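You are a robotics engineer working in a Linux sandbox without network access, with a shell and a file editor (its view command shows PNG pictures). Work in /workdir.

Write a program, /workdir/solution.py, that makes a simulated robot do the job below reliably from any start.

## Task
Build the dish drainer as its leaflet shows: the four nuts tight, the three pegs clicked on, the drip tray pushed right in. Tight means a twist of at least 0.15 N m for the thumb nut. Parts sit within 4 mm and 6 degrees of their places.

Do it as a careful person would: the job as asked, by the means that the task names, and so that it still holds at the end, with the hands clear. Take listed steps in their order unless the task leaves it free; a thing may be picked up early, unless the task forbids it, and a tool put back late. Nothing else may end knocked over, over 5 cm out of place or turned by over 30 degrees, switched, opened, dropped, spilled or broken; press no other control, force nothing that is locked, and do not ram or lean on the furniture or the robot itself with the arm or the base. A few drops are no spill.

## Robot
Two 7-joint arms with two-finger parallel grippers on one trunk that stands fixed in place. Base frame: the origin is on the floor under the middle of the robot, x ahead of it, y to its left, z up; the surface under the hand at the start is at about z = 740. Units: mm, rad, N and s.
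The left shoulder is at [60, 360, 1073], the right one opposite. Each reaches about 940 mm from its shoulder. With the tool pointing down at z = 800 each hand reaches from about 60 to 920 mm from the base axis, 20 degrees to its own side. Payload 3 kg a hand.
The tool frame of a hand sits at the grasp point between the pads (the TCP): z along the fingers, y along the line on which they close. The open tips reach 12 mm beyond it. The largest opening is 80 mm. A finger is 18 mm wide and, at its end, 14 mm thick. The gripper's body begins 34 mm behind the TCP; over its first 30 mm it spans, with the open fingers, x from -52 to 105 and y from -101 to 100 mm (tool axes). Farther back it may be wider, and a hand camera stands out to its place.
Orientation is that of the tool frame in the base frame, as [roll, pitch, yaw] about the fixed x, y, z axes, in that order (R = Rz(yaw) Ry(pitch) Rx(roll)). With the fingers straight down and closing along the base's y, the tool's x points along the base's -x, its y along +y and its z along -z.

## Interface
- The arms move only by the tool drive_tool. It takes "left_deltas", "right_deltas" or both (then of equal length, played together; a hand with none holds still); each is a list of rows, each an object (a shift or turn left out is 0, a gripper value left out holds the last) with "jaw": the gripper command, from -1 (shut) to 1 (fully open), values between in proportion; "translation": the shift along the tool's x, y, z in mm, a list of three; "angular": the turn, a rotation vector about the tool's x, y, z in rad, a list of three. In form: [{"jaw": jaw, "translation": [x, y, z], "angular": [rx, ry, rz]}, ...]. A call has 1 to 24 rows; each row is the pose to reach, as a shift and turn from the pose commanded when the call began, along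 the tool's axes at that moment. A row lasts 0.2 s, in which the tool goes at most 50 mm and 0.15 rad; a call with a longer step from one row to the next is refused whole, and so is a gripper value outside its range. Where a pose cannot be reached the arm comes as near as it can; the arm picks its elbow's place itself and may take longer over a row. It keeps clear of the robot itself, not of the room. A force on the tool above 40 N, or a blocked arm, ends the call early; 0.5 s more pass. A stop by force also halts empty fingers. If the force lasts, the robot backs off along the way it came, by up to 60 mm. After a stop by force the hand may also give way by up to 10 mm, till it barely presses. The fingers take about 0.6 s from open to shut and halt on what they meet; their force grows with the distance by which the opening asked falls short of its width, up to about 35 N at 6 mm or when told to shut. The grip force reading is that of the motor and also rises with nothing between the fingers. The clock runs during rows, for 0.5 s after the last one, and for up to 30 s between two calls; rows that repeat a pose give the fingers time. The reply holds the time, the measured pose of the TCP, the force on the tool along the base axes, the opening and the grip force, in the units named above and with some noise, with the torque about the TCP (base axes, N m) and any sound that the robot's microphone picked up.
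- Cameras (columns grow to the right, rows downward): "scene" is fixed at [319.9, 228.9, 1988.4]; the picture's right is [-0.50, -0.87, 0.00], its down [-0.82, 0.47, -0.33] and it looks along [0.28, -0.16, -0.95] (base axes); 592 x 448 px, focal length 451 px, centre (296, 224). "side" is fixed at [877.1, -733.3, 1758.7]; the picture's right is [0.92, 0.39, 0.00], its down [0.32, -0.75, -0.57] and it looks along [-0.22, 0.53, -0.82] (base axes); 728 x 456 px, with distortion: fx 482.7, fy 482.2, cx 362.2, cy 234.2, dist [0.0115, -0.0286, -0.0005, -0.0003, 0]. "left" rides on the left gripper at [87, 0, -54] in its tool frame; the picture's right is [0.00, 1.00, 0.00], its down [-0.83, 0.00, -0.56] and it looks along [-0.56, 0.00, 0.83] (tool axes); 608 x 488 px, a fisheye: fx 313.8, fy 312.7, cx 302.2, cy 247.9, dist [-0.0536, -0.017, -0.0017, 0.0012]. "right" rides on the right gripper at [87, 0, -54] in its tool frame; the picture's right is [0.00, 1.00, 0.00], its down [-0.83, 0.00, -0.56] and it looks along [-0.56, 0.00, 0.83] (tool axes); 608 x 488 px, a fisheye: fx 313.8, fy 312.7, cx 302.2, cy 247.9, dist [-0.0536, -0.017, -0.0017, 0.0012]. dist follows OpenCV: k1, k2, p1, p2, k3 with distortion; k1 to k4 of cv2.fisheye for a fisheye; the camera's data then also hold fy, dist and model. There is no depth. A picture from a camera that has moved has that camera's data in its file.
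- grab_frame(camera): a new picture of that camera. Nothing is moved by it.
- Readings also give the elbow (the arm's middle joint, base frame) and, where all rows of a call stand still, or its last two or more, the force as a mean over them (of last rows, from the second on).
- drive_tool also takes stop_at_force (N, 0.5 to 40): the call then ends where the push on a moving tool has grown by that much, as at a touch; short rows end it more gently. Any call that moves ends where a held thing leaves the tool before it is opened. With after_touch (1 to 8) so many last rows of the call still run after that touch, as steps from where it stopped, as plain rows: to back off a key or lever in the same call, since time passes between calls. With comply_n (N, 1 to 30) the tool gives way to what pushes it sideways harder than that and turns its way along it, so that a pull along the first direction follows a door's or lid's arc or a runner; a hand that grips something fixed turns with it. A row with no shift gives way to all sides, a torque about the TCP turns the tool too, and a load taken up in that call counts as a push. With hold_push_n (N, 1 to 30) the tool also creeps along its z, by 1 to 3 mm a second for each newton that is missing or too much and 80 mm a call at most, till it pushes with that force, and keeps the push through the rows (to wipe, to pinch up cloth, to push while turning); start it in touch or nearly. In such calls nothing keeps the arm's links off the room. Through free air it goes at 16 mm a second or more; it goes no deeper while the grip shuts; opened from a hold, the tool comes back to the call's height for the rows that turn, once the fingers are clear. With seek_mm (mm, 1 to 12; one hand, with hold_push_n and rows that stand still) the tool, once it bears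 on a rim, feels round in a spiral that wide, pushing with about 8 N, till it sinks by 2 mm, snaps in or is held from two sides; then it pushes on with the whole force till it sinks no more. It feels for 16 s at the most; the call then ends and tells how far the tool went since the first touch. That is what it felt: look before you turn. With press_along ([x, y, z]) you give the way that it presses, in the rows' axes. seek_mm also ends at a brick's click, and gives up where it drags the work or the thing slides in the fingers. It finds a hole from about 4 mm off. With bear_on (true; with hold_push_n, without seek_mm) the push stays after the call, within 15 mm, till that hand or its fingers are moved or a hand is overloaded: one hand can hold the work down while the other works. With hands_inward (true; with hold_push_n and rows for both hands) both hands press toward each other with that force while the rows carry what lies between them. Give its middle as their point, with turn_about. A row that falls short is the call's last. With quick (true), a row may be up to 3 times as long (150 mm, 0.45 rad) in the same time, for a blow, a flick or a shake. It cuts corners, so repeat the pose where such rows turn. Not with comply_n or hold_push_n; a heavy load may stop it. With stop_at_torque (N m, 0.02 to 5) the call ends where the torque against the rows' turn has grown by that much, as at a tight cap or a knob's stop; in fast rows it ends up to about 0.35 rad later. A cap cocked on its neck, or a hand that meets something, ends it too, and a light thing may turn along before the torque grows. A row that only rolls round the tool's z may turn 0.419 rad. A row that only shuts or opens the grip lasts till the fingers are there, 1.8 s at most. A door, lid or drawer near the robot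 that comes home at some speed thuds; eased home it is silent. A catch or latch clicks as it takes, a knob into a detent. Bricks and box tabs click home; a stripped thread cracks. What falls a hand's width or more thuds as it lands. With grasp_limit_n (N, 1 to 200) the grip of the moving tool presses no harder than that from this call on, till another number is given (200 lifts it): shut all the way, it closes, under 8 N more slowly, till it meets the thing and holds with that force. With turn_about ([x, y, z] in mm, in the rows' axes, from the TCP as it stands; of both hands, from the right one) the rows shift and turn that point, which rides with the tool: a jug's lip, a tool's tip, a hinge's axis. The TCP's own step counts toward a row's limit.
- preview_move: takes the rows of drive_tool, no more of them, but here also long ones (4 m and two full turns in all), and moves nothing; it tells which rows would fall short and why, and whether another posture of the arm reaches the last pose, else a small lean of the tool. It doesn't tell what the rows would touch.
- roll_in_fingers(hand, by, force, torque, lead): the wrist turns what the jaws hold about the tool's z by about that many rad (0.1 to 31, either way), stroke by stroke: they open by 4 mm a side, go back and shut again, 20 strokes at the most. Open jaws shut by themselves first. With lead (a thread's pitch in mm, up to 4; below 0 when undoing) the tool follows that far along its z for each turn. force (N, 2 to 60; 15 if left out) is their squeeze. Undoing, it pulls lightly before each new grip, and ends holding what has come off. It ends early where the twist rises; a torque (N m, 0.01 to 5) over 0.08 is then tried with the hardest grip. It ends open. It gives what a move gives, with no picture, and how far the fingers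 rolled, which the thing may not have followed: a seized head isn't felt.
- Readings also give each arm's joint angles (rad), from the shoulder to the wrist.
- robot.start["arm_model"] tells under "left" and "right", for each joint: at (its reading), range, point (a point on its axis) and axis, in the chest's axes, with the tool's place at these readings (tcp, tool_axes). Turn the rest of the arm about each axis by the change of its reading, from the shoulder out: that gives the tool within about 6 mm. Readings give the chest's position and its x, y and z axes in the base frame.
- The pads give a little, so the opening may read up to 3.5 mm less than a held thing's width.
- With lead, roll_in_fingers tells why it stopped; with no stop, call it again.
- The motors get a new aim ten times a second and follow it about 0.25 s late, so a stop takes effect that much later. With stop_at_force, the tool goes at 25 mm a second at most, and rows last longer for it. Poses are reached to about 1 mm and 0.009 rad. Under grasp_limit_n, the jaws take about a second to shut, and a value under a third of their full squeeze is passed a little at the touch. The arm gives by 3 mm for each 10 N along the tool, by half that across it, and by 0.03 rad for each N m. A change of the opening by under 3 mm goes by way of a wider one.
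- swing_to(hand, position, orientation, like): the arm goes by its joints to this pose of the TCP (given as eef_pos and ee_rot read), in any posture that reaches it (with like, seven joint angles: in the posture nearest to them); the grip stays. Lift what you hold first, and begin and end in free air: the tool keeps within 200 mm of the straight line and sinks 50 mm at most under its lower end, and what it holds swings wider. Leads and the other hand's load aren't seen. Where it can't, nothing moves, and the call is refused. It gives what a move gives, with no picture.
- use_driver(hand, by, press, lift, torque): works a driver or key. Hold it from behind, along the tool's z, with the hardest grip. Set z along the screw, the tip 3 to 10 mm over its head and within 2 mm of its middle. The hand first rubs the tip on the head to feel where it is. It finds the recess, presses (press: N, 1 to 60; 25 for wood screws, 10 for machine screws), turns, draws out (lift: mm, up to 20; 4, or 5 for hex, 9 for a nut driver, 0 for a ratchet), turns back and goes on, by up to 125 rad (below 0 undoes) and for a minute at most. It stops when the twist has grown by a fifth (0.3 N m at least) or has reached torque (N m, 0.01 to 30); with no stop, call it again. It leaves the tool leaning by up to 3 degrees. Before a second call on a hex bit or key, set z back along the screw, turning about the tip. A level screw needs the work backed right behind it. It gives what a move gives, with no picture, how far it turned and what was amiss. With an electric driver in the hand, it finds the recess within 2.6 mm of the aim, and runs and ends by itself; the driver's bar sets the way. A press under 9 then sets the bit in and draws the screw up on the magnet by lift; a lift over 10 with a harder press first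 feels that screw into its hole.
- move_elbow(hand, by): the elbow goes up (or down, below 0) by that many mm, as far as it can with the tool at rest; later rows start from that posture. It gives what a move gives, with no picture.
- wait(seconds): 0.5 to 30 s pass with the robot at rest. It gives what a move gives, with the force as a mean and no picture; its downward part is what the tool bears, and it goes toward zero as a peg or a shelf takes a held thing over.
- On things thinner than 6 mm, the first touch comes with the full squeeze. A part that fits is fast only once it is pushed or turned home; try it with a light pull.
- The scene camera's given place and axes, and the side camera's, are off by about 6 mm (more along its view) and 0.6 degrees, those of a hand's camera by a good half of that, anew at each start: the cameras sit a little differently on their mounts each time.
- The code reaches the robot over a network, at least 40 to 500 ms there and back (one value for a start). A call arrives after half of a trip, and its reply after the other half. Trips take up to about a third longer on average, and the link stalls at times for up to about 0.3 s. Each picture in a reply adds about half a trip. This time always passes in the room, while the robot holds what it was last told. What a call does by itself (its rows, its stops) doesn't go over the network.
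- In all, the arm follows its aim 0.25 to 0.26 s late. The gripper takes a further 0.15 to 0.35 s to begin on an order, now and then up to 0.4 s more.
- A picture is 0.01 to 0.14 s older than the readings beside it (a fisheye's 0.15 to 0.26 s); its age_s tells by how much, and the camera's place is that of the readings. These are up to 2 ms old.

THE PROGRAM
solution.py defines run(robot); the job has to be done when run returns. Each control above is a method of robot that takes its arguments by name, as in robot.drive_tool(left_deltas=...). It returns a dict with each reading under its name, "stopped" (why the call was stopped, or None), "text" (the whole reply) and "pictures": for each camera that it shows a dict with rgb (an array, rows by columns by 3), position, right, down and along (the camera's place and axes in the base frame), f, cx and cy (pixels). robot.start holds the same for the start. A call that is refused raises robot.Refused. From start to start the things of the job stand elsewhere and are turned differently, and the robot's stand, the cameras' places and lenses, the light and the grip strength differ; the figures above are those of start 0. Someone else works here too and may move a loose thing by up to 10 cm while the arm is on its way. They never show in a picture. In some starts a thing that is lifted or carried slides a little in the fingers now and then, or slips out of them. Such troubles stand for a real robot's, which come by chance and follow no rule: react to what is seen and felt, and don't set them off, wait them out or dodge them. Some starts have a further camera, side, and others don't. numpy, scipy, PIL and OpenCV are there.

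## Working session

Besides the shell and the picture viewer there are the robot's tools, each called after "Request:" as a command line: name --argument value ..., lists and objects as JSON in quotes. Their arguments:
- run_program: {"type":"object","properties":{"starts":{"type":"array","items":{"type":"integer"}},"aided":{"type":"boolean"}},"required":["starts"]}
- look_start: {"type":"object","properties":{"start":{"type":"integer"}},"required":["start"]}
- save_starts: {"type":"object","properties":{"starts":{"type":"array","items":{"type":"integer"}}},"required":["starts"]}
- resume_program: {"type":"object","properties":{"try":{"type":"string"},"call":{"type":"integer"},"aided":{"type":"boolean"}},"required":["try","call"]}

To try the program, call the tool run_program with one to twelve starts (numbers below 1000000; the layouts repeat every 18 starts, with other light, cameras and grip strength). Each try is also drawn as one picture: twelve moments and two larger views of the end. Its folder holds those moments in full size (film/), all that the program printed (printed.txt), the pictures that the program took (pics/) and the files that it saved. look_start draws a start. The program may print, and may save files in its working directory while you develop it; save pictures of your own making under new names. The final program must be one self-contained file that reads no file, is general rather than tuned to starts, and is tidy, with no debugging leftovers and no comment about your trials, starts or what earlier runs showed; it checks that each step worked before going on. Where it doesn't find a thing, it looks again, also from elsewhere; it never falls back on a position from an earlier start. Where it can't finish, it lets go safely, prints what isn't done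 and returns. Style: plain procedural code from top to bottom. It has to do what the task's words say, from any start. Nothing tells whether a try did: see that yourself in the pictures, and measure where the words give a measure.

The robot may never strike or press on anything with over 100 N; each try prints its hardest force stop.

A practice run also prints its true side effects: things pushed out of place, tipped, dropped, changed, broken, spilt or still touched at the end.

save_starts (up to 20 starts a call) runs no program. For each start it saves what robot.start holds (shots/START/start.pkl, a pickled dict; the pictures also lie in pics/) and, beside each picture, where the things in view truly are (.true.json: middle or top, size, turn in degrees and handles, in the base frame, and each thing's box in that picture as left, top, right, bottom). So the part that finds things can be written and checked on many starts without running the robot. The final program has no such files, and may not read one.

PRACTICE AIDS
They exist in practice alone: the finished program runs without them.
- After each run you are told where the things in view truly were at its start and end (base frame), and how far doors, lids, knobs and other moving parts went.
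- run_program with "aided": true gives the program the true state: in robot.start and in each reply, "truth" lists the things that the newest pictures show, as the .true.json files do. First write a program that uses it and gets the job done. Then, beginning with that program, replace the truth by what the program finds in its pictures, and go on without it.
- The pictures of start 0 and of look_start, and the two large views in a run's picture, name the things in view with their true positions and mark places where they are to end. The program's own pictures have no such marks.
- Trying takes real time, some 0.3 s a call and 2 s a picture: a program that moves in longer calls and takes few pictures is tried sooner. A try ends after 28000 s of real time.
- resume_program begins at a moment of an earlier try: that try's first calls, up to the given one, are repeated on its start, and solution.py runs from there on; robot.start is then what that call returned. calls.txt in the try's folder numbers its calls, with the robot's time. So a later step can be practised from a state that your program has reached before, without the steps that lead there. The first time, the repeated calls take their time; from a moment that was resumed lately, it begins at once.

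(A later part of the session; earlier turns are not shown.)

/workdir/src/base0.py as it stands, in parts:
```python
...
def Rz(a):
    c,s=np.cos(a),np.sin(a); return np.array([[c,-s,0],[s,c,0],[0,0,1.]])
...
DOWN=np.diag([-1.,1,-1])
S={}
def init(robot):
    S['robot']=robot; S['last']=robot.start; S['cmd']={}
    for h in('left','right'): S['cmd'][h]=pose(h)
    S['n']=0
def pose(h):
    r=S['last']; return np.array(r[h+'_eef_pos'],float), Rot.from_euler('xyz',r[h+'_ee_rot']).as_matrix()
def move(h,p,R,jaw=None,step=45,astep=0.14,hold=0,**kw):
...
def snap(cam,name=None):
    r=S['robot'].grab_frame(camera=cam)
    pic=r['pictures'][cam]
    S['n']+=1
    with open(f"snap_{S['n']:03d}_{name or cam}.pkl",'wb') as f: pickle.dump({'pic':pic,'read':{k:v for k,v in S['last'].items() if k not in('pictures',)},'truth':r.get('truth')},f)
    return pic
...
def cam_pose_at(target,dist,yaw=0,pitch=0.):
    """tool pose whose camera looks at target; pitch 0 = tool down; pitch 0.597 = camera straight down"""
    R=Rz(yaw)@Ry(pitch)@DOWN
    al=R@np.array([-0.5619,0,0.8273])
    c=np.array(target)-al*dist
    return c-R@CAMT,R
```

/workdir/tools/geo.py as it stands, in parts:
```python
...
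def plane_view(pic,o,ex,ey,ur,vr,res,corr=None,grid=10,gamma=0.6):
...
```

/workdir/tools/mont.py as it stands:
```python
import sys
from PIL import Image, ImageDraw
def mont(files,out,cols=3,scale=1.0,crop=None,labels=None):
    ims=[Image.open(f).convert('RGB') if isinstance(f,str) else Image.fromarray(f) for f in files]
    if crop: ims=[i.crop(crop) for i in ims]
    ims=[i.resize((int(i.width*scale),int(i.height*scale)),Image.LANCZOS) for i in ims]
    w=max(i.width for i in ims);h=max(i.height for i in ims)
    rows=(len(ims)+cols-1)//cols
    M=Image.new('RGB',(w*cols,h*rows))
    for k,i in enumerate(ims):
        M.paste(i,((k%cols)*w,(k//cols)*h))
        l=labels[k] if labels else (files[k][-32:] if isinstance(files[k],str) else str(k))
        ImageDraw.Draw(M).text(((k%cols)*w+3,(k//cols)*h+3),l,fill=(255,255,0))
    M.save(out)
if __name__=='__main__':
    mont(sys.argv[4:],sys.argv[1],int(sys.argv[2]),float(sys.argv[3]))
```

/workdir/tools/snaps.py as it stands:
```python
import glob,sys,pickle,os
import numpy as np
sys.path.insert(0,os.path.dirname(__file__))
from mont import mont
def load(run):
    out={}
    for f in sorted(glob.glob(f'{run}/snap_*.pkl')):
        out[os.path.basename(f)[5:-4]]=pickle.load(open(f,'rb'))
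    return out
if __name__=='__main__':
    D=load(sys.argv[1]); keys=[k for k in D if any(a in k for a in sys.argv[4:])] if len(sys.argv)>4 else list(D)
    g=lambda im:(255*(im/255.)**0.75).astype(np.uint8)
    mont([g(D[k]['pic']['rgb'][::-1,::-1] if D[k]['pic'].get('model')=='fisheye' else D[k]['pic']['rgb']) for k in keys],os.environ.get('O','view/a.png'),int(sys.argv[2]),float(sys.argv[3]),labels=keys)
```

View /workdir/view/a.png

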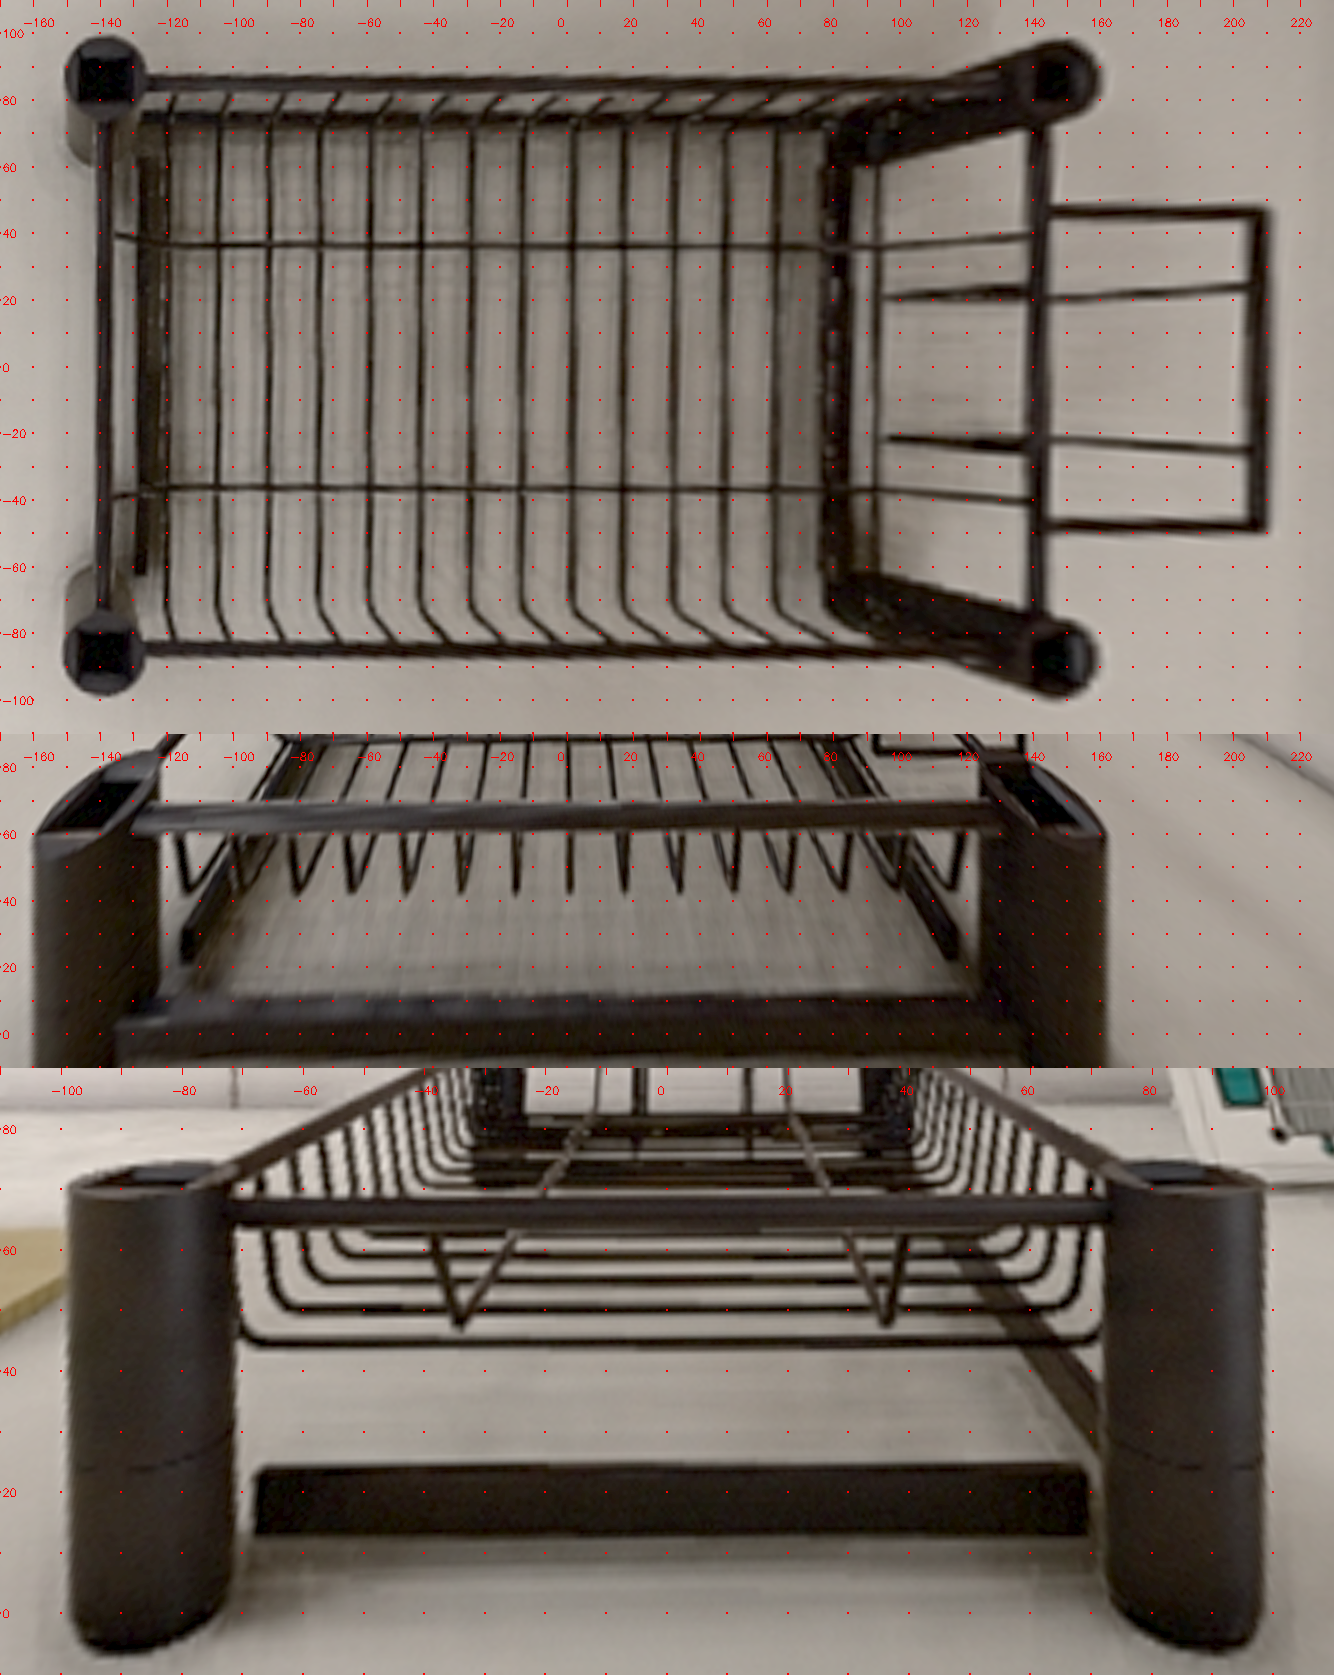

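```bash
cd /workdir; cat > /tmp/m.py <<'E'
def run(robot):
    init(robot)
    L='left';Rr='right'
    T=np.array([550,60,1000.])
    r=move(L,T,DOWN)
    for i in range(5):
        g=robot.grab_frame(camera='left'); print(r['time_s'],r['left_eef_pos'],r['left_ee_rot'],g['pictures']['left']['position'],g['pictures']['left']['along'],r['left_wrist_force'],r.get('left_mean force'))
        r=robot.wait(seconds=0.5); S['last']=r
    def look(t,d,name):
        p,R=cam_pose_at(t,d,np.radians(60),np.radians(-50)); r=move(Rr,p,R,hold=3); print(p,r['right_eef_pos']); snap(Rr,name)
    look(T+[0,0,50],300,'h1')
    for yaw in (-30,60,150):
        move(L,T,Rz(np.radians(yaw))@DOWN,hold=3); snap(Rr,'h%d'%yaw)
    move(L,T,Rz(np.radians(60))@DOWN,hold=3)
    look(T+[0,0,-10],140,'close1')
    move(L,T,Rz(np.radians(60))@DOWN,jaw=-1,hold=8); snap(Rr,'closed'); snap(L,'closedL'); print(S['last']['text'])
    move(L,T,Rz(np.radians(60))@DOWN,jaw=1,hold=6)
    look(T+[0,0,50],300,'h2')
    print(robot.preview_move(left_deltas=[{'translation':[-600,0,0]}]))
E
cat src/base0.py /tmp/m.py > solution.py
```

```text
(no output)
```

Request:
run_program --starts '[28]'

```text
start 28: the program ran to its end; ended at 42 s after 29 calls; force stops 0; side effects: none; picture: runs/005_start28/film.png
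truly, at the start (base frame, mm): drainer frame middle [736.0, 56.0, 776.0], turned 2.0 degrees; drainer drip tray middle [415.0, 489.0, 760.0], turned -88.0 degrees; square post middle [639.0, -195.0, 831.0], turned -90.0 degrees; square post middle [639.0, -285.0, 831.0], turned -90.0 degrees; square post middle [719.0, -195.0, 831.0], turned -90.0 degrees; square post middle [719.0, -285.0, 831.0], turned -90.0 degrees; upper basket middle [656.0, 499.0, 774.0], turned -88.0 degrees; drainer cutlery cup middle [517.0, -305.0, 798.0], turned 10.0 degrees; thumb nut middle [415.0, -83.0, 749.0], turned -102.0 degrees; thumb nut middle [294.0, -202.0, 753.0], turned -91.0 degrees; thumb nut middle [389.0, -253.0, 757.0], turned 106.0 degrees; thumb nut middle [332.0, -385.0, 757.0], turned -86.0 degrees; glass peg middle [447.0, -78.0, 750.0], turned -81.0 degrees; glass peg middle [456.0, -205.0, 779.0], turned -134.0 degrees; glass peg middle [422.0, -336.0, 779.0], turned -66.0 degrees; parts board middle [539.0, -265.0, 759.0], turned -90.0 degrees
truly, at the end (base frame, mm): drainer frame middle [736.0, 56.0, 776.0], turned 2.0 degrees; drainer drip tray middle [415.0, 489.0, 760.0], turned -88.0 degrees; square post middle [639.0, -195.0, 831.0], turned -90.0 degrees; square post middle [639.0, -285.0, 831.0], turned -90.0 degrees; square post middle [719.0, -195.0, 831.0], turned -90.0 degrees; square post middle [719.0, -285.0, 831.0], turned -90.0 degrees; upper basket middle [656.0, 499.0, 774.0], turned -88.0 degrees; drainer cutlery cup middle [517.0, -305.0, 798.0], turned 10.0 degrees; thumb nut middle [415.0, -83.0, 749.0], turned -102.0 degrees; thumb nut middle [294.0, -202.0, 753.0], turned -91.0 degrees; thumb nut middle [389.0, -253.0, 757.0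], turned 106.0 degrees; thumb nut middle [332.0, -385.0, 757.0], turned -86.0 degrees; glass peg middle [447.0, -78.0, 750.0], turned -81.0 degrees; glass peg middle [456.0, -205.0, 779.0], turned -134.0 degrees; glass peg middle [422.0, -336.0, 779.0], turned -66.0 degrees; parts board middle [539.0, -265.0, 759.0], turned -90.0 degrees
2.0 [548.4, 58.9, 999.5] [3.14, 0.0, 3.141] [ 462.5   58.9 1053.1] [ 0.5628 -0.0009 -0.8266] [-0.7, -0.1, 0.5] None
3.9 [548.7, 59.3, 999.8] [-3.141, 0.0, 3.141] [ 462.5   59.  1053.2] [ 0.5629 -0.001  -0.8266] [0.1, 0.5, -0.1] [0.07, -0.18, 0.06]
5.8 [548.7, 59.3, 999.8] [-3.141, 0.0, 3.141] [ 462.5   59.  1053.2] [ 0.5629 -0.001  -0.8266] [-0.7, 0.5, -0.2] [-0.21, 0.35, 0.12]
7.6 [548.7, 59.3, 999.8] [-3.141, 0.0, 3.141] [ 462.5   59.  1053.2] [ 0.5629 -0.001  -0.8266] [-0.3, -0.3, -0.1] [-0.13, 0.05, -0.32]
9.5 [548.7, 59.3, 999.8] [-3.141, 0.0, 3.141] [ 462.5   59.  1053.2] [ 0.5629 -0.001  -0.8265] [0.0, 0.5, -0.7] [-0.06, -0.14, -0.11]
[ 449.40482213 -114.23595906 1112.3366807 ] [449.5, -113.3, 1113.0]
[ 528.99929619   23.625714   1036.12262999] [469.5, -77.4, 1092.6]
time_s: 36.0
left_eef_pos: [549.9, 58.9, 1000.3]
left_ee_rot: [-3.14, -0.002, -2.098]
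left_wrist_force: [0.1, -0.5, 0.9]
left_mean force: [0.08, 0.18, -0.01]
left_moment: [-0.01, 0.03, -0.01]
left_gripper_width: 0.1
left_finger_force: 32.2
left_joint angles: [1.794, 1.306, -1.724, 1.958, 1.269, 1.609, 0.853]
left_elbow: [73.0, 48.2, 1168.6]
right_eef_pos: [469.5, -77.5, 1092.7]
right_ee_rot: [3.14, 0.871, -2.095]
right_wrist_force: [-0.7, -0.4, -0.4]
right_mean force: [-0.15, -0.12, 0.02]
right_moment: [-0.04, 0.03, -0.02]
right_gripper_width: 80.0
right_finger_force: 0.0
right_joint angles: [1.183, -0.433, -0.504, 2.642, 1.03, 0.133, -1.396]
right_elbow: [70.8, -434.0, 1388.9]
left joints allow a turn about the tool's z of: [5.061, 0.0]
chest position: [-0.1, 0.1, 1073.1]
chest axes: [[1.0, 0.0, 0.0], [0.0, 1.0, 0.0], [0.0, 0.0, 1.0]]
[ 449.40482213 -114.23595906 1112.3366807 ] [449.2, -115.3, 1112.0]
{'stopped': None, 'text': 'left hand would fall short: row 1 (row 1: the arm is stretched; short by 39.0 mm and 0.0 rad; no clear posture reaches the last pose from here; it does with the tool turned by [0.14, -0.506, 0.0] rad about the base axes)', 'left hand would fall short': 'row 1 (row 1: the arm is stretched; short by 39.0 mm and 0.0 rad; no clear posture reaches the last pose from here; it does with the tool turned by [0.14, -0.506, 0.0] rad about the base axes)', 'pictures': {}}
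```

```bash
cd /workdir; python3 - <<'E'
import sys; sys.path.insert(0,'tools')
from snaps import *
from geo import *
D=load('runs/005_start28');K=list(D);print(K)
ims=[]
for k in K[:5]:
    d=D[k];p=np.array(d['read']['left_eef_pos']);R=Rot.from_euler('xyz',d['read']['left_ee_rot']).as_matrix()
    al=np.array(d['pic']['along'])
    ex=R[:,0] if abs(al@R[:,0])<abs(al@R[:,1]) else R[:,1]
    print(k,'x' if abs(al@R[:,0])<abs(al@R[:,1]) else 'y',R.T@(d['pic']['position']-p))
    ims.append(plane_view(d['pic'],p,ex,-R[:,2],(-150,150),(-30,220),0.45,None,gamma=0.8))
mont([ims[i] for i in (1,2,3,4)],'view/a.png',2,1)
mont([D[K[6]]['pic']['rgb'][::-1,::-1][40:200,200:400],D[K[0]]['pic']['rgb'][::-1,::-1][20:180,60:260]],'view/b.png',2,4)
E
```

```text
['001_h1', '002_h-30', '003_h60', '004_h150', '005_close1', '006_closed', '007_closedL', '008_h2']
001_h1 x [ 147.74801765 -256.53616098  -81.84797731]
002_h-30 x [   1.92504064 -298.14664691  -81.52331665]
003_h60 y [298.37688944  -0.74286423 -81.7973716 ]
004_h150 x [ 97.27375568 281.34826045 -81.9695236 ]
005_close1 y [255.52044435   1.04981293 -60.49082914]
```

View /workdir/view/a.png

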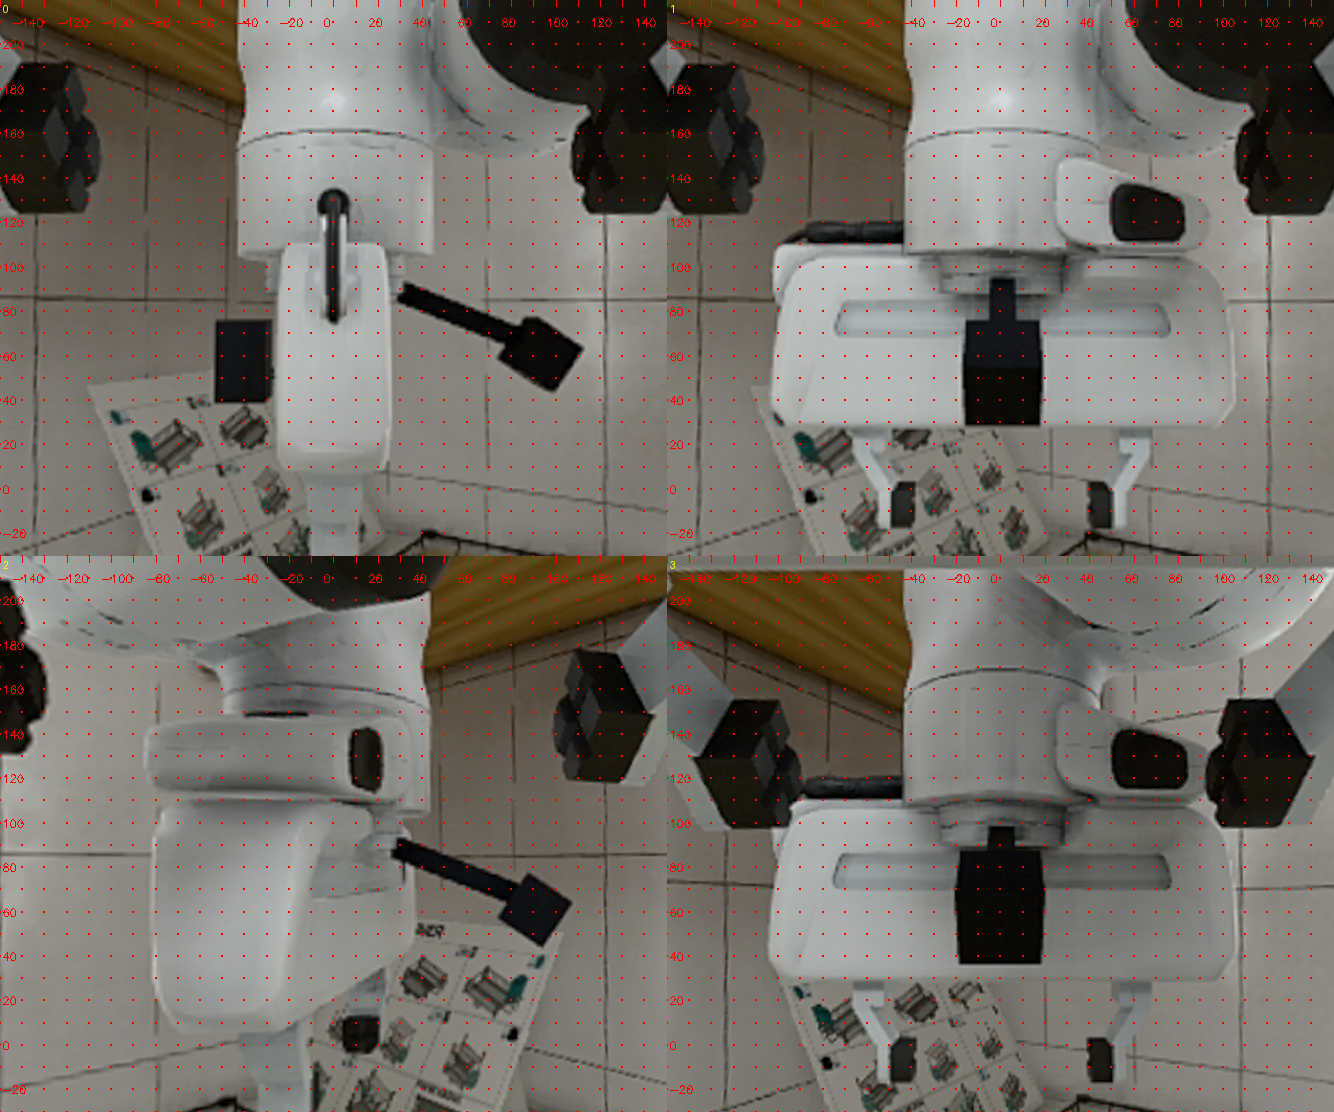

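View /workdir/view/b.png

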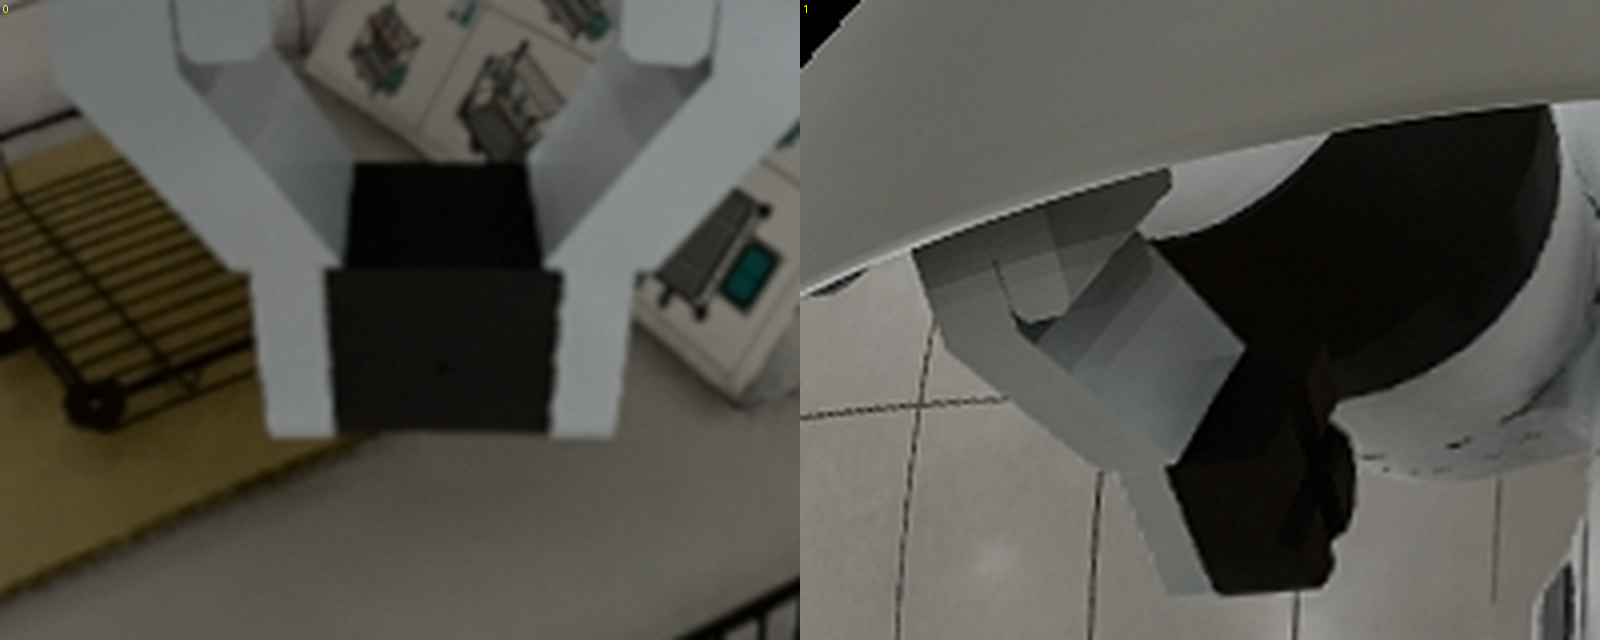

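```bash
cd /workdir; cat > /tmp/m.py <<'E'
def truth(name,r=None):
    r=r or S['robot'].start
    return [t for t in r['truth'] if t['name']==name]
def show(tag,h):
    r=S['last']; print(tag,r['time_s'],r[h+'_eef_pos'],r[h+'_ee_rot'],r.get(h+'_mean force'),r[h+'_moment'],r[h+'_gripper_width'],r[h+'_finger_force'],r[h+'_joint angles'],r['stopped'],[l for l in r['text'].split('\n') if not l.startswith(('left','right','chest','time'))])
def raw(h,rows,**k):
    S['last']=S['robot'].drive_tool(**{h+'_deltas':rows},**k); return S['last']
def run(robot):
    init(robot)
    L='left';Rr='right'
    print(type(robot.start['truth']))
    T=np.array([500,100,1000.])
    move(L,T,DOWN,hold=2); show('a',L)
    raw(L,[{}]*3); show('zero',L)
    for i in range(3):
        move(L,T,DOWN,hold=2); show('corr',L)
    for i in range(4):
        raw(L,[{'translation':[-0.5,0,0]}]*3); show('+0.5x',L)
    for i in range(3):
        raw(L,[{'translation':[0,2,0]}]*3); show('+2y',L)
    for i in range(3):
        raw(L,[{'translation':[0,0,20]}]*3); show('-20z',L)
    f=truth('drainer frame')[0]; yaw=np.radians(f['yaw']); F=Rz(yaw); o=np.array([*f['centre'][:2],740])-F@[28.5,0,0]
    move(Rr,[400,-500,1060],DOWN)
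    g=o+F@[0,85,60]; R=F@DOWN
    move(L,g+[0,0,120],R,jaw=0.0,hold=2); snap(L,'pre')
    move(L,g,R,hold=2,stop_at_force=8); show('down',L)
    raw(L,[{'jaw':-1}]*3); show('shut',L); snap(L,'shut')
    move(L,g+[0,0,100],R,hold=4,step=10); show('lift',L); snap(L,'lift'); print(robot.grab_frame(camera='side')['truth'])
    F2=Rz(-np.pi/2); o2=np.array([500,-50,740.]); g2=o2+F2@[0,85,60]
    move(L,g2+[0,0,100],F2@DOWN,hold=4,step=15,astep=0.08); show('turn',L); snap(L,'turn')
    move(L,g2,F2@DOWN,hold=4,step=10); show('down',L); snap(L,'down')
    raw(L,[{'jaw':0}]*3); show('open',L)
    move(L,g2+[0,0,150],F2@DOWN,hold=2); snap(L,'after')
E
cat src/base0.py /tmp/m.py > solution.py
```

```text
(no output)
```

Request:
run_program --starts '[12]' --aided true

```text
start 12: the program ran to its end; ended at 48 s after 31 calls; force stops 0; side effects: none; picture: runs/006_start12/film.png
truly, at the start (base frame, mm): drainer frame middle [502.0, -79.0, 776.0], turned -22.0 degrees; drainer drip tray middle [383.0, 348.0, 760.0], turned -92.0 degrees; square post middle [641.0, -340.0, 831.0], turned -90.0 degrees; square post middle [640.0, -430.0, 831.0], turned -90.0 degrees; square post middle [721.0, -340.0, 831.0], turned -90.0 degrees; square post middle [720.0, -430.0, 831.0], turned -90.0 degrees; upper basket middle [624.0, 340.0, 774.0], turned -92.0 degrees; drainer cutlery cup middle [523.0, -349.0, 798.0], turned 154.0 degrees; thumb nut middle [337.0, -292.0, 757.0], turned -147.0 degrees; thumb nut middle [322.0, -405.0, 757.0], turned -170.0 degrees; thumb nut middle [391.0, -450.0, 757.0], turned -177.0 degrees; thumb nut middle [448.0, -595.0, 749.0], turned -39.0 degrees; glass peg middle [425.0, -354.0, 779.0], turned -164.0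 degrees; glass peg middle [445.0, -432.0, 779.0], turned 44.0 degrees; glass peg middle [507.0, -461.0, 779.0], turned -176.0 degrees; parts board middle [540.0, -409.0, 759.0], turned -90.0 degrees
truly, at the end (base frame, mm): drainer frame middle [505.0, -80.0, 776.0], turned -90.0 degrees; drainer drip tray middle [383.0, 348.0, 760.0], turned -92.0 degrees; square post middle [641.0, -340.0, 831.0], turned -90.0 degrees; square post middle [640.0, -430.0, 831.0], turned -90.0 degrees; square post middle [721.0, -340.0, 831.0], turned -90.0 degrees; square post middle [720.0, -430.0, 831.0], turned -90.0 degrees; upper basket middle [624.0, 340.0, 774.0], turned -92.0 degrees; drainer cutlery cup middle [523.0, -349.0, 798.0], turned 154.0 degrees; thumb nut middle [337.0, -292.0, 757.0], turned -147.0 degrees; thumb nut middle [322.0, -405.0, 757.0], turned -170.0 degrees; thumb nut middle [391.0, -450.0, 757.0], turned -177.0 degrees; thumb nut middle [448.0, -595.0, 749.0], turned -39.0 degrees; glass peg middle [425.0, -354.0, 779.0], turned -164.0 degrees; glass peg middle [445.0, -432.0, 779.0], turned 44.0 degrees; glass peg middle [507.0, -461.0, 779.0], turned -176.0 degrees; parts board middle [540.0, -409.0, 759.0], turned -90.0 degrees
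.0, 772.0]}, {'name': 'square post', 'centre': [641.0, -340.0, 831.0], 'size': [12.0, 12.0, 167.0], 'yaw': -90.0, 'tilt': 0, 'foot_top_z': [748.0, 915.0]}, {'name': 'square post', 'centre': [640.0, -430.0, 831.0], 'size': [12.0, 12.0, 167.0], 'yaw': -90.0, 'tilt': 0, 'foot_top_z': [748.0, 915.0]}, {'name': 'square post', 'centre': [721.0, -340.0, 831.0], 'size': [12.0, 12.0, 167.0], 'yaw': -90.0, 'tilt': 0, 'foot_top_z': [748.0, 915.0]}, {'name': 'square post', 'centre': [720.0, -430.0, 831.0], 'size': [12.0, 12.0, 167.0], 'yaw': -90.0, 'tilt': 0, 'foot_top_z': [748.0, 915.0]}, {'name': 'upper basket', 'centre': [624.0, 340.0, 774.0], 'size': [303.0, 210.0, 53.0], 'yaw': -92.0, 'tilt': 0, 'foot_top_z': [748.0, 801.0]}, {'name': 'drainer cutlery cup', 'centre': [523.0, -349.0, 798.0], 'size': [57.0, 85.0, 100.0], 'yaw': 154.0, 'tilt': 0, 'foot_top_z': [748.0, 848.0]}, {'name': 'thumb nut', 'centre': [337.0, -292.0, 757.0], 'size': [26.0, 26.0, 19.0], 'yaw': -147.0, 'tilt': 0, 'foot_top_z': [748.0, 767.0]}, {'name': 'thumb nut', 'centre': [322.0, -405.0, 757.0], 'size': [26.0, 26.0, 19.0], 'yaw': -170.0, 'tilt': 0, 'foot_top_z': [748.0, 767.0]}, {'name': 'thumb nut', 'centre': [391.0, -450.0, 757.0], 'size': [26.0, 26.0, 19.0], 'yaw': -177.0, 'tilt': 0, 'foot_top_z': [748.0, 767.0]}, {'name': 'thumb nut', 'centre': [448.0, -595.0, 749.0], 'size': [26.0, 26.0, 19.0], 'yaw': -39.0, 'tilt': 0, 'foot_top_z': [740.0, 759.0]}, {'name': 'glass peg', 'centre': [425.0, -354.0, 779.0], 'size': [22.0, 22.0, 62.0], 'yaw': -164.0, 'tilt': 0, 'foot_top_z': [748.0, 810.0]}, {'name': 'glass peg', 'centre': [445.0, -432.0, 779.0], 'size': [22.0, 22.0, 62.0], 'yaw': 44.0, 'tilt': 0, 'foot_top_z': [748.0, 810.0]}, {'name': 'glass peg', 'centre': [507.0, -461.0, 779.0], 'size': [22.0, 22.0, 62.0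], 'yaw': -176.0, 'tilt': 0, 'foot_top_z': [748.0, 810.0]}, {'name': 'parts board', 'centre': [540.0, -409.0, 759.0], 'size': [260.0, 460.0, 38.0], 'yaw': -90.0, 'tilt': 0, 'foot_top_z': [740.0, 778.0]}]
turn 40.0 [586.8, -51.4, 899.8] [-3.138, 0.007, 1.578] [0.06, -0.09, -9.15] [0.13, -0.65, 0.02] 6.8 29.4 [0.367, 0.583, 0.335, 1.731, -0.23, 0.866, -0.763] None []
down 43.6 [586.2, -49.1, 803.5] [-3.112, 0.002, 1.567] [4.48, 0.11, -0.76] [0.09, 0.47, 0.07] 5.8 29.0 [0.391, 0.761, 0.298, 1.703, -0.274, 0.744, -0.756] None []
open 46.1 [586.0, -49.4, 805.0] [-3.093, 0.007, 1.569] [-0.26, 0.0, -1.35] [-0.01, -0.02, -0.03] 39.9 0.1 [0.379, 0.764, 0.309, 1.691, -0.26, 0.763, -0.771] None []
```

```bash
cd /workdir; cut -c1-250 runs/006_start12/printed.txt | head -22; grep -o "'drainer frame'[^}]*" runs/006_start12/printed.txt; python3 tools/snaps.py runs/006_start12 3 0.8
```

```text
<class 'list'>
a 1.7 [503.3, 98.9, 999.8] [-3.141, 0.0, -3.14] [-0.1, 0.08, 0.13] [0.01, -0.01, -0.01] 79.9 0.0 [0.447, -0.01, 0.086, 2.279, 0.002, 0.873, 0.532] None []
zero 2.9 [503.3, 98.7, 999.7] [-3.141, 0.0, -3.14] [0.02, 0.27, 0.11] [0.05, -0.01, 0.03] 79.9 0.1 [0.447, -0.01, 0.086, 2.279, 0.002, 0.874, 0.532] None []
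corr 4.2 [498.7, 99.7, 1000.4] [-3.141, 0.0, -3.142] [-0.36, -0.12, 0.12] [-0.03, -0.05, 0.01] 79.9 0.1 [0.447, -0.024, 0.087, 2.293, 0.003, 0.873, 0.534] None []
corr 5.5 [499.9, 100.7, 999.4] [-3.141, 0.0, -3.142] [0.03, 0.07, -0.31] [-0.01, 0.02, -0.02] 79.9 0.0 [0.447, -0.021, 0.086, 2.292, 0.002, 0.871, 0.532] None []
corr 6.7 [500.0, 100.5, 1000.5] [-3.141, 0.0, -3.142] [0.17, -0.09, 0.29] [0.01, -0.05, 0.01] 79.9 0.1 [0.447, -0.023, 0.086, 2.29, 0.002, 0.873, 0.532] None []
+0.5x 8.0 [500.0, 100.5, 1000.5] [-3.141, 0.0, -3.142] [-0.52, -0.18, 0.08] [0.01, 0.02, -0.01] 79.9 0.0 [0.447, -0.023, 0.086, 2.29, 0.002, 0.873, 0.532] None []
+0.5x 9.2 [500.0, 100.5, 1000.5] [-3.141, 0.0, -3.142] [-0.04, -0.05, 0.18] [0.01, 0.01, -0.02] 79.9 0.1 [0.447, -0.023, 0.086, 2.29, 0.002, 0.873, 0.532] None []
+0.5x 10.5 [500.0, 100.5, 1000.5] [-3.141, 0.0, -3.142] [-0.22, -0.12, -0.08] [0.02, 0.0, -0.01] 79.9 0.0 [0.447, -0.023, 0.086, 2.29, 0.002, 0.873, 0.532] None []
+0.5x 11.8 [500.0, 100.6, 1000.5] [-3.141, 0.0, -3.142] [-0.16, 0.23, 0.11] [0.01, -0.01, 0.01] 79.9 0.1 [0.447, -0.023, 0.086, 2.29, 0.002, 0.873, 0.532] None []
+2y 13.0 [500.3, 102.7, 1000.5] [-3.141, 0.0, -3.142] [-0.21, -0.03, -0.06] [0.02, -0.01, 0.01] 79.9 0.1 [0.445, -0.024, 0.084, 2.293, 0.003, 0.873, 0.527] None []
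+2y 14.4 [499.6, 104.9, 1000.3] [-3.141, 0.0, -3.142] [0.08, 0.15, 0.46] [-0.02, -0.04, -0.03] 79.9 0.1 [0.443, -0.03, 0.082, 2.299, 0.003, 0.873, 0.524] None []
+2y 15.7 [500.2, 107.2, 1000.2] [-3.141, 0.0, -3.142] [-0.11, 0.25, -0.04] [0.03, 0.01, -0.02] 79.9 0.1 [0.44, -0.031, 0.08, 2.3, 0.003, 0.871, 0.52] None []
-20z 16.9 [499.8, 107.1, 980.5] [-3.141, 0.0, -3.142] [-0.06, -0.11, -0.44] [-0.04, -0.01, 0.01] 79.9 0.0 [0.44, 0.0, 0.082, 2.323, 0.0, 0.82, 0.522] None []
-20z 18.2 [499.4, 105.8, 960.9] [-3.141, 0.0, -3.142] [-0.12, -0.06, -0.65] [0.0, 0.04, 0.03] 79.9 0.1 [0.44, 0.033, 0.084, 2.337, -0.003, 0.771, 0.527] None []
-20z 19.4 [499.8, 106.4, 940.4] [-3.141, 0.0, -3.142] [-0.03, -0.24, -0.21] [0.03, 0.01, -0.01] 79.9 0.1 [0.438, 0.072, 0.084, 2.353, -0.009, 0.719, 0.531] None []
down 29.4 [505.9, 10.8, 801.1] [3.14, 0.0, 2.758] [-0.16, 0.24, -0.12] [-0.02, -0.02, 0.01] 40.2 0.0 [0.527, 0.513, 0.127, 2.145, -0.136, 0.49, 0.375] None []
shut 31.2 [505.9, 10.7, 801.1] [-3.126, 0.0, 2.758] [-0.1, -0.3, 0.16] [-0.55, 0.31, 0.0] 6.5 28.9 [0.51, 0.513, 0.143, 2.149, -0.119, 0.482, 0.354] None []
lift 35.0 [508.1, 12.6, 900.7] [3.121, -0.002, 2.756] [-0.06, -0.06, -9.16] [0.63, -0.18, -0.01] 6.5 29.0 [0.506, 0.302, 0.159, 2.15, -0.103, 0.703, 0.351] None []
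[{'name': 'drainer frame', 'centre': [508.0, -68.0, 854.0], 'size': [362.0, 195.0, 72.0], 'yaw': -22.0, 'tilt': 16, 'foot_top_z': [793.0, 916.0]}, {'name': 'drainer drip tray', 'centre': [383.0, 348.0, 760.0], 'size': [242.0, 202.0, 24.0], 'yaw': -92
turn 40.0 [586.8, -51.4, 899.8] [-3.138, 0.007, 1.578] [0.06, -0.09, -9.15] [0.13, -0.65, 0.02] 6.8 29.4 [0.367, 0.583, 0.335, 1.731, -0.23, 0.866, -0.763] None []
down 43.6 [586.2, -49.1, 803.5] [-3.112, 0.002, 1.567] [4.48, 0.11, -0.76] [0.09, 0.47, 0.07] 5.8 29.0 [0.391, 0.761, 0.298, 1.703, -0.274, 0.744, -0.756] None []
'drainer frame', 'centre': [508.0, -68.0, 854.0], 'size': [362.0, 195.0, 72.0], 'yaw': -22.0, 'tilt': 16, 'foot_top_z': [793.0, 916.0]
```

View /workdir/view/a.png

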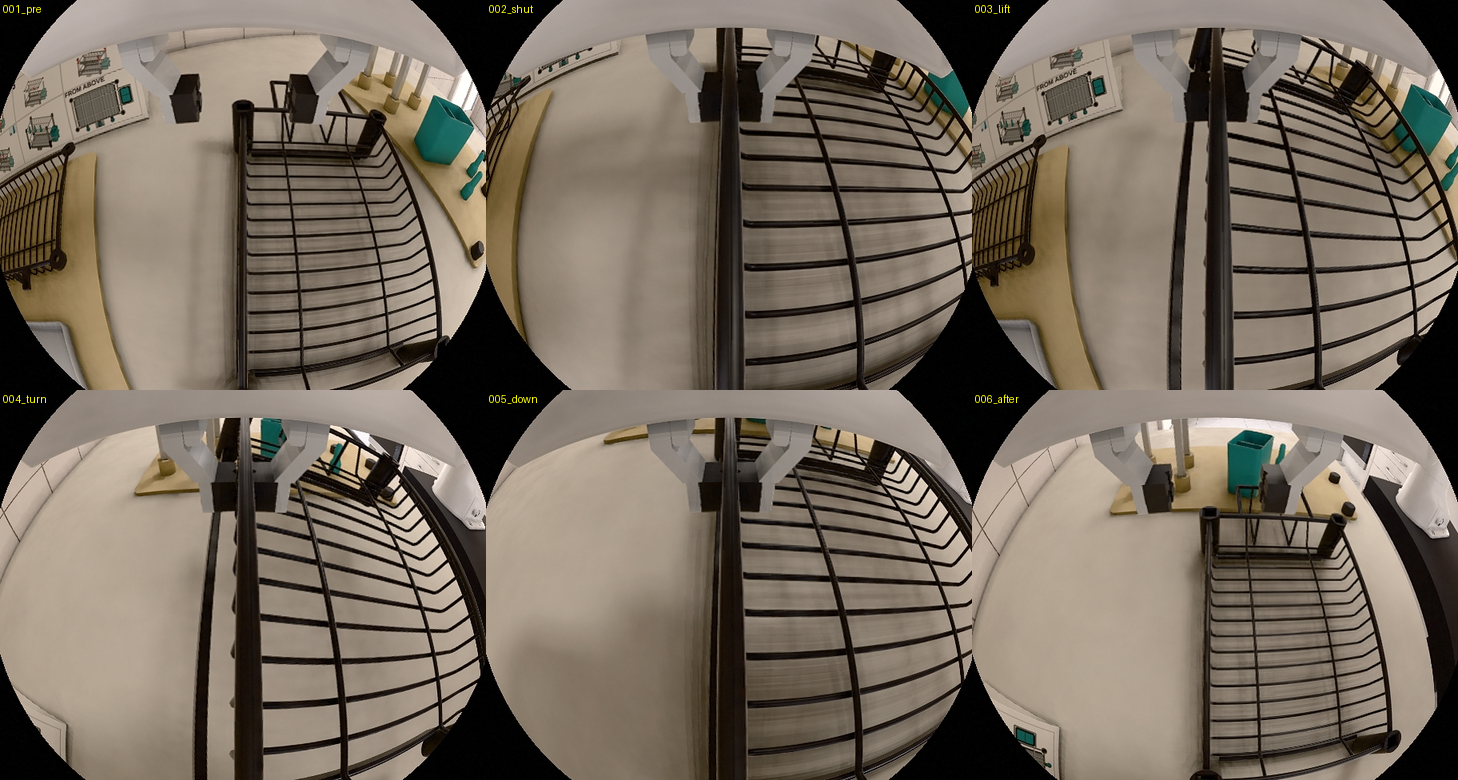

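```bash
cd /workdir; cat >> src/base0.py <<'E'
def truth(name,r=None):
    r=r or S['robot'].start
    return [t for t in r['truth'] if t['name']==name]
def show(tag,h):
    r=S['last']; print(tag,r['time_s'],r[h+'_eef_pos'],r[h+'_ee_rot'],r.get(h+'_mean force') or r[h+'_wrist_force'],r[h+'_moment'],r[h+'_gripper_width'],r[h+'_finger_force'],r['stopped'] or '',[l for l in r['text'].split('\n') if not l.startswith(('left','right','chest','time','truth'))] or '')
def raw(h,rows,**k):
    S['last']=S['robot'].drive_tool(**{h+'_deltas':rows},**k); return S['last']
def tell(*names):
    for t in S['robot'].grab_frame(camera='scene')['truth']:
        if any(n in t['name'] for n in names): print('   T',t['name'],t['centre'],t['yaw'],t['tilt'],t['foot_top_z'])
L='left';Rr='right'
E
cat > /tmp/m.py <<'E'
def err(h,p,R):
    q,Q=pose(h); return np.r_[(q-p).round(1),(1000*Rot.from_matrix(Q@R.T).as_rotvec()).round(0)]
def run(robot):
    init(robot); np.set_printoptions(suppress=True)
    rng=np.random.default_rng(1); h=Rr
    move(L,[400,500,1060],DOWN)
    T=np.array([550,-100,1000.]); move(h,T,DOWN,hold=2); move(h,T,DOWN,hold=2)
    for st in (0.3,0.6,0.8,1.0,1.5):
        for ax in range(3):
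            out=[]
            for i in range(3):
                p0,R0=pose(h); d=np.zeros(3); d[ax]=st
                raw(h,[{'translation':list(R0.T@d)}]*3); out.append((pose(h)[0]-p0).round(1))
            print('step',st,ax,*out)
    for k in range(8):
        T=np.array([550,-100,1000.])+rng.uniform(-1,1,3)*[100,100,30]; R=Rz(rng.uniform(-1,1))@DOWN
        move(h,T,R,hold=0); e=[err(h,T,R)]
        for i in range(3):
            if k%2: move(h,T,R,hold=4)
            else:
                p0,R0=pose(h); d=R0.T@(T-p0); w=Rot.from_matrix(R0.T@R).as_rotvec()
                raw(h,[{'translation':list(d+[0,0,-z]),'angular':list(w)} for z in (6,6,4,2,1,0,0,0)])
            e.append(err(h,T,R))
        print(k,*e)
E
cat src/base0.py /tmp/m.py > solution.py
```

```text
(no output)
```

Request:
run_program --starts '[12]' --aided true

```text
start 12: the program ran to its end; ended at 127 s after 80 calls; force stops 0; side effects: none; picture: runs/007_start12/film.png
truly, at the start (base frame, mm): drainer frame middle [502.0, -79.0, 776.0], turned -22.0 degrees; drainer drip tray middle [383.0, 348.0, 760.0], turned -92.0 degrees; square post middle [641.0, -340.0, 831.0], turned -90.0 degrees; square post middle [640.0, -430.0, 831.0], turned -90.0 degrees; square post middle [721.0, -340.0, 831.0], turned -90.0 degrees; square post middle [720.0, -430.0, 831.0], turned -90.0 degrees; upper basket middle [624.0, 340.0, 774.0], turned -92.0 degrees; drainer cutlery cup middle [523.0, -349.0, 798.0], turned 154.0 degrees; thumb nut middle [337.0, -292.0, 757.0], turned -147.0 degrees; thumb nut middle [322.0, -405.0, 757.0], turned -170.0 degrees; thumb nut middle [391.0, -450.0, 757.0], turned -177.0 degrees; thumb nut middle [448.0, -595.0, 749.0],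 turned -39.0 degrees; glass peg middle [425.0, -354.0, 779.0], turned -164.0 degrees; glass peg middle [445.0, -432.0, 779.0], turned 44.0 degrees; glass peg middle [507.0, -461.0, 779.0], turned -176.0 degrees; parts board middle [540.0, -409.0, 759.0], turned -90.0 degrees
truly, at the end (base frame, mm): drainer frame middle [502.0, -79.0, 776.0], turned -22.0 degrees; drainer drip tray middle [383.0, 348.0, 760.0], turned -92.0 degrees; square post middle [641.0, -340.0, 831.0], turned -90.0 degrees; square post middle [640.0, -430.0, 831.0], turned -90.0 degrees; square post middle [721.0, -340.0, 831.0], turned -90.0 degrees; square post middle [720.0, -430.0, 831.0], turned -90.0 degrees; upper basket middle [624.0, 340.0, 774.0], turned -92.0 degrees; drainer cutlery cup middle [523.0, -349.0, 798.0], turned 154.0 degrees; thumb nut middle [337.0, -292.0, 757.0], turned -147.0 degrees; thumb nut middle [322.0, -405.0, 757.0], turned -170.0 degrees; thumb nut middle [391.0, -450.0, 757.0], turned -177.0 degrees; thumb nut middle [448.0, -595.0, 749.0], turned -39.0 degrees; glass peg middle [425.0, -354.0, 779.0], turned -164.0 degrees; glass peg middle [445.0, -432.0, 779.0], turned 44.0 degrees; glass peg middle [507.0, -461.0, 779.0], turned -176.0 degrees; parts board middle [504.0, 344.0, 744.0], turned -92.0 degrees
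step 0.3 0 [0.  0.  0.1] [0.8 0.4 0.6] [0.  0.  0.1]
step 0.3 1 [0. 0. 0.] [0.2 0.8 0. ] [ 0.  -0.1  0.1]
step 0.3 2 [-0.7  0.3 -0.2] [0.1 0.5 0.8] [0.  0.1 0. ]
step 0.6 0 [ 0.4 -0.1  0.4] [ 1.2 -0.1  0.3] [0.  0.1 0. ]
step 0.6 1 [0. 0. 0.] [ 0.7  0.6 -0.4] [0.  0.  0.1]
step 0.6 2 [-0.5  1.1  0.1] [ 0.  -0.1  0. ] [-0.1  0.1  1.2]
step 0.8 0 [0. 0. 0.] [ 1.7 -0.1  0.6] [ 0.9 -0.2 -0.2]
step 0.8 1 [0.4 1.4 0.4] [ 0.3  0.9 -0.3] [-1.   0.2  0. ]
step 0.8 2 [ 0.  -0.1  0. ] [0.2 0.1 1.1] [-0.4  0.1  1.5]
step 1.0 0 [ 1.2 -0.2 -0.3] [0.3 0.7 0.1] [ 1.2 -0.2  0.4]
step 1.0 1 [ 0.2  1.  -0.2] [0.2 1.2 0. ] [0.1 0.6 0. ]
step 1.0 2 [ 0.4 -0.1  0.9] [-0.5 -0.7  1.1] [0. 0. 1.]
step 1.5 0 [1.7 0.1 0.5] [ 2.   0.4 -0.2] [ 0.9 -0.2  0.1]
step 1.5 1 [-0.6  1.8 -0.7] [0.4 1.  0.8] [0.3 1.8 0.1]
step 1.5 2 [ 0.2 -0.1  1. ] [-0.1  0.3  2. ] [-0.1 -0.3  1.9]
0 [ 0.8 -0.6  0.3 -3.   4.   3. ] [-1.   0.7 -1.2  4.  -6.   0. ] [-0.5  0.2  0.3 -3.   4.   1. ] [ 0.5  0.2  0.3 -4.  -5.   1. ]
1 [-0.7  0.3 -1.9  4.   1.  -5. ] [ 0.4  0.6  0.6  4.   1.  -5. ] [ 0.1 -1.   0.5 -5.   3.   3. ] [ 0.  -0.3 -0.1  0.  -3.   3. ]
2 [-2.  -0.  -0.2  2.   0.   0. ] [ 0.3  0.2  0.6  1.  -2.  -3. ] [ 1.2 -0.  -0.3  1.  -2.  -3. ] [ 0.1 -0.1 -0.5  1.  -2.   6. ]
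3 [ 0.2  1.3  0.9 -5.   6.  -3. ] [ 0.8 -1.7  0.1  4.   3.  -3. ] [ 0.1  0.4  0.1  3.  -5.   6. ] [ 0.1  0.2 -0.4 -3.   5.  -5. ]
4 [ 0.7 -1.1 -0.6  4.  -7.  -1. ] [-0.6  0.5  1.  -5.   5.   3. ] [-0.2  0.7 -0.   3.   2.   3. ] [ 0.1 -0.3 -0.5  1.  -6.  -6. ]
5 [-0.6  0.7 -0.2 -2.   9.   7. ] [ 0.2 -0.5 -0.2 -6.  -5.  -5. ] [ 0.3  0.5 -0.1  5.   1.   4. ] [ 0.1 -0.5 -0.3  5.   1.  -5. ]
6 [-0.7  0.7 -0.8 -5.  -1.   2. ] [-0.2 -0.6  1.3 -5.  -1.   2. ] [ 0.9 -0.1 -1.2  4.  -4.   1. ] [ 0.2  0.3  0.1 -3.   7.   2. ]
7 [-0.3  2.   1.8  7.  -2.  -3. ] [-0.8  0.2 -0.5 -1.   1.  -1. ] [ 0.3 -0.2 -0.6 -1.   1.  -3. ] [ 0.3 -1.3 -0.7 -3.  -4.   4. ]
```

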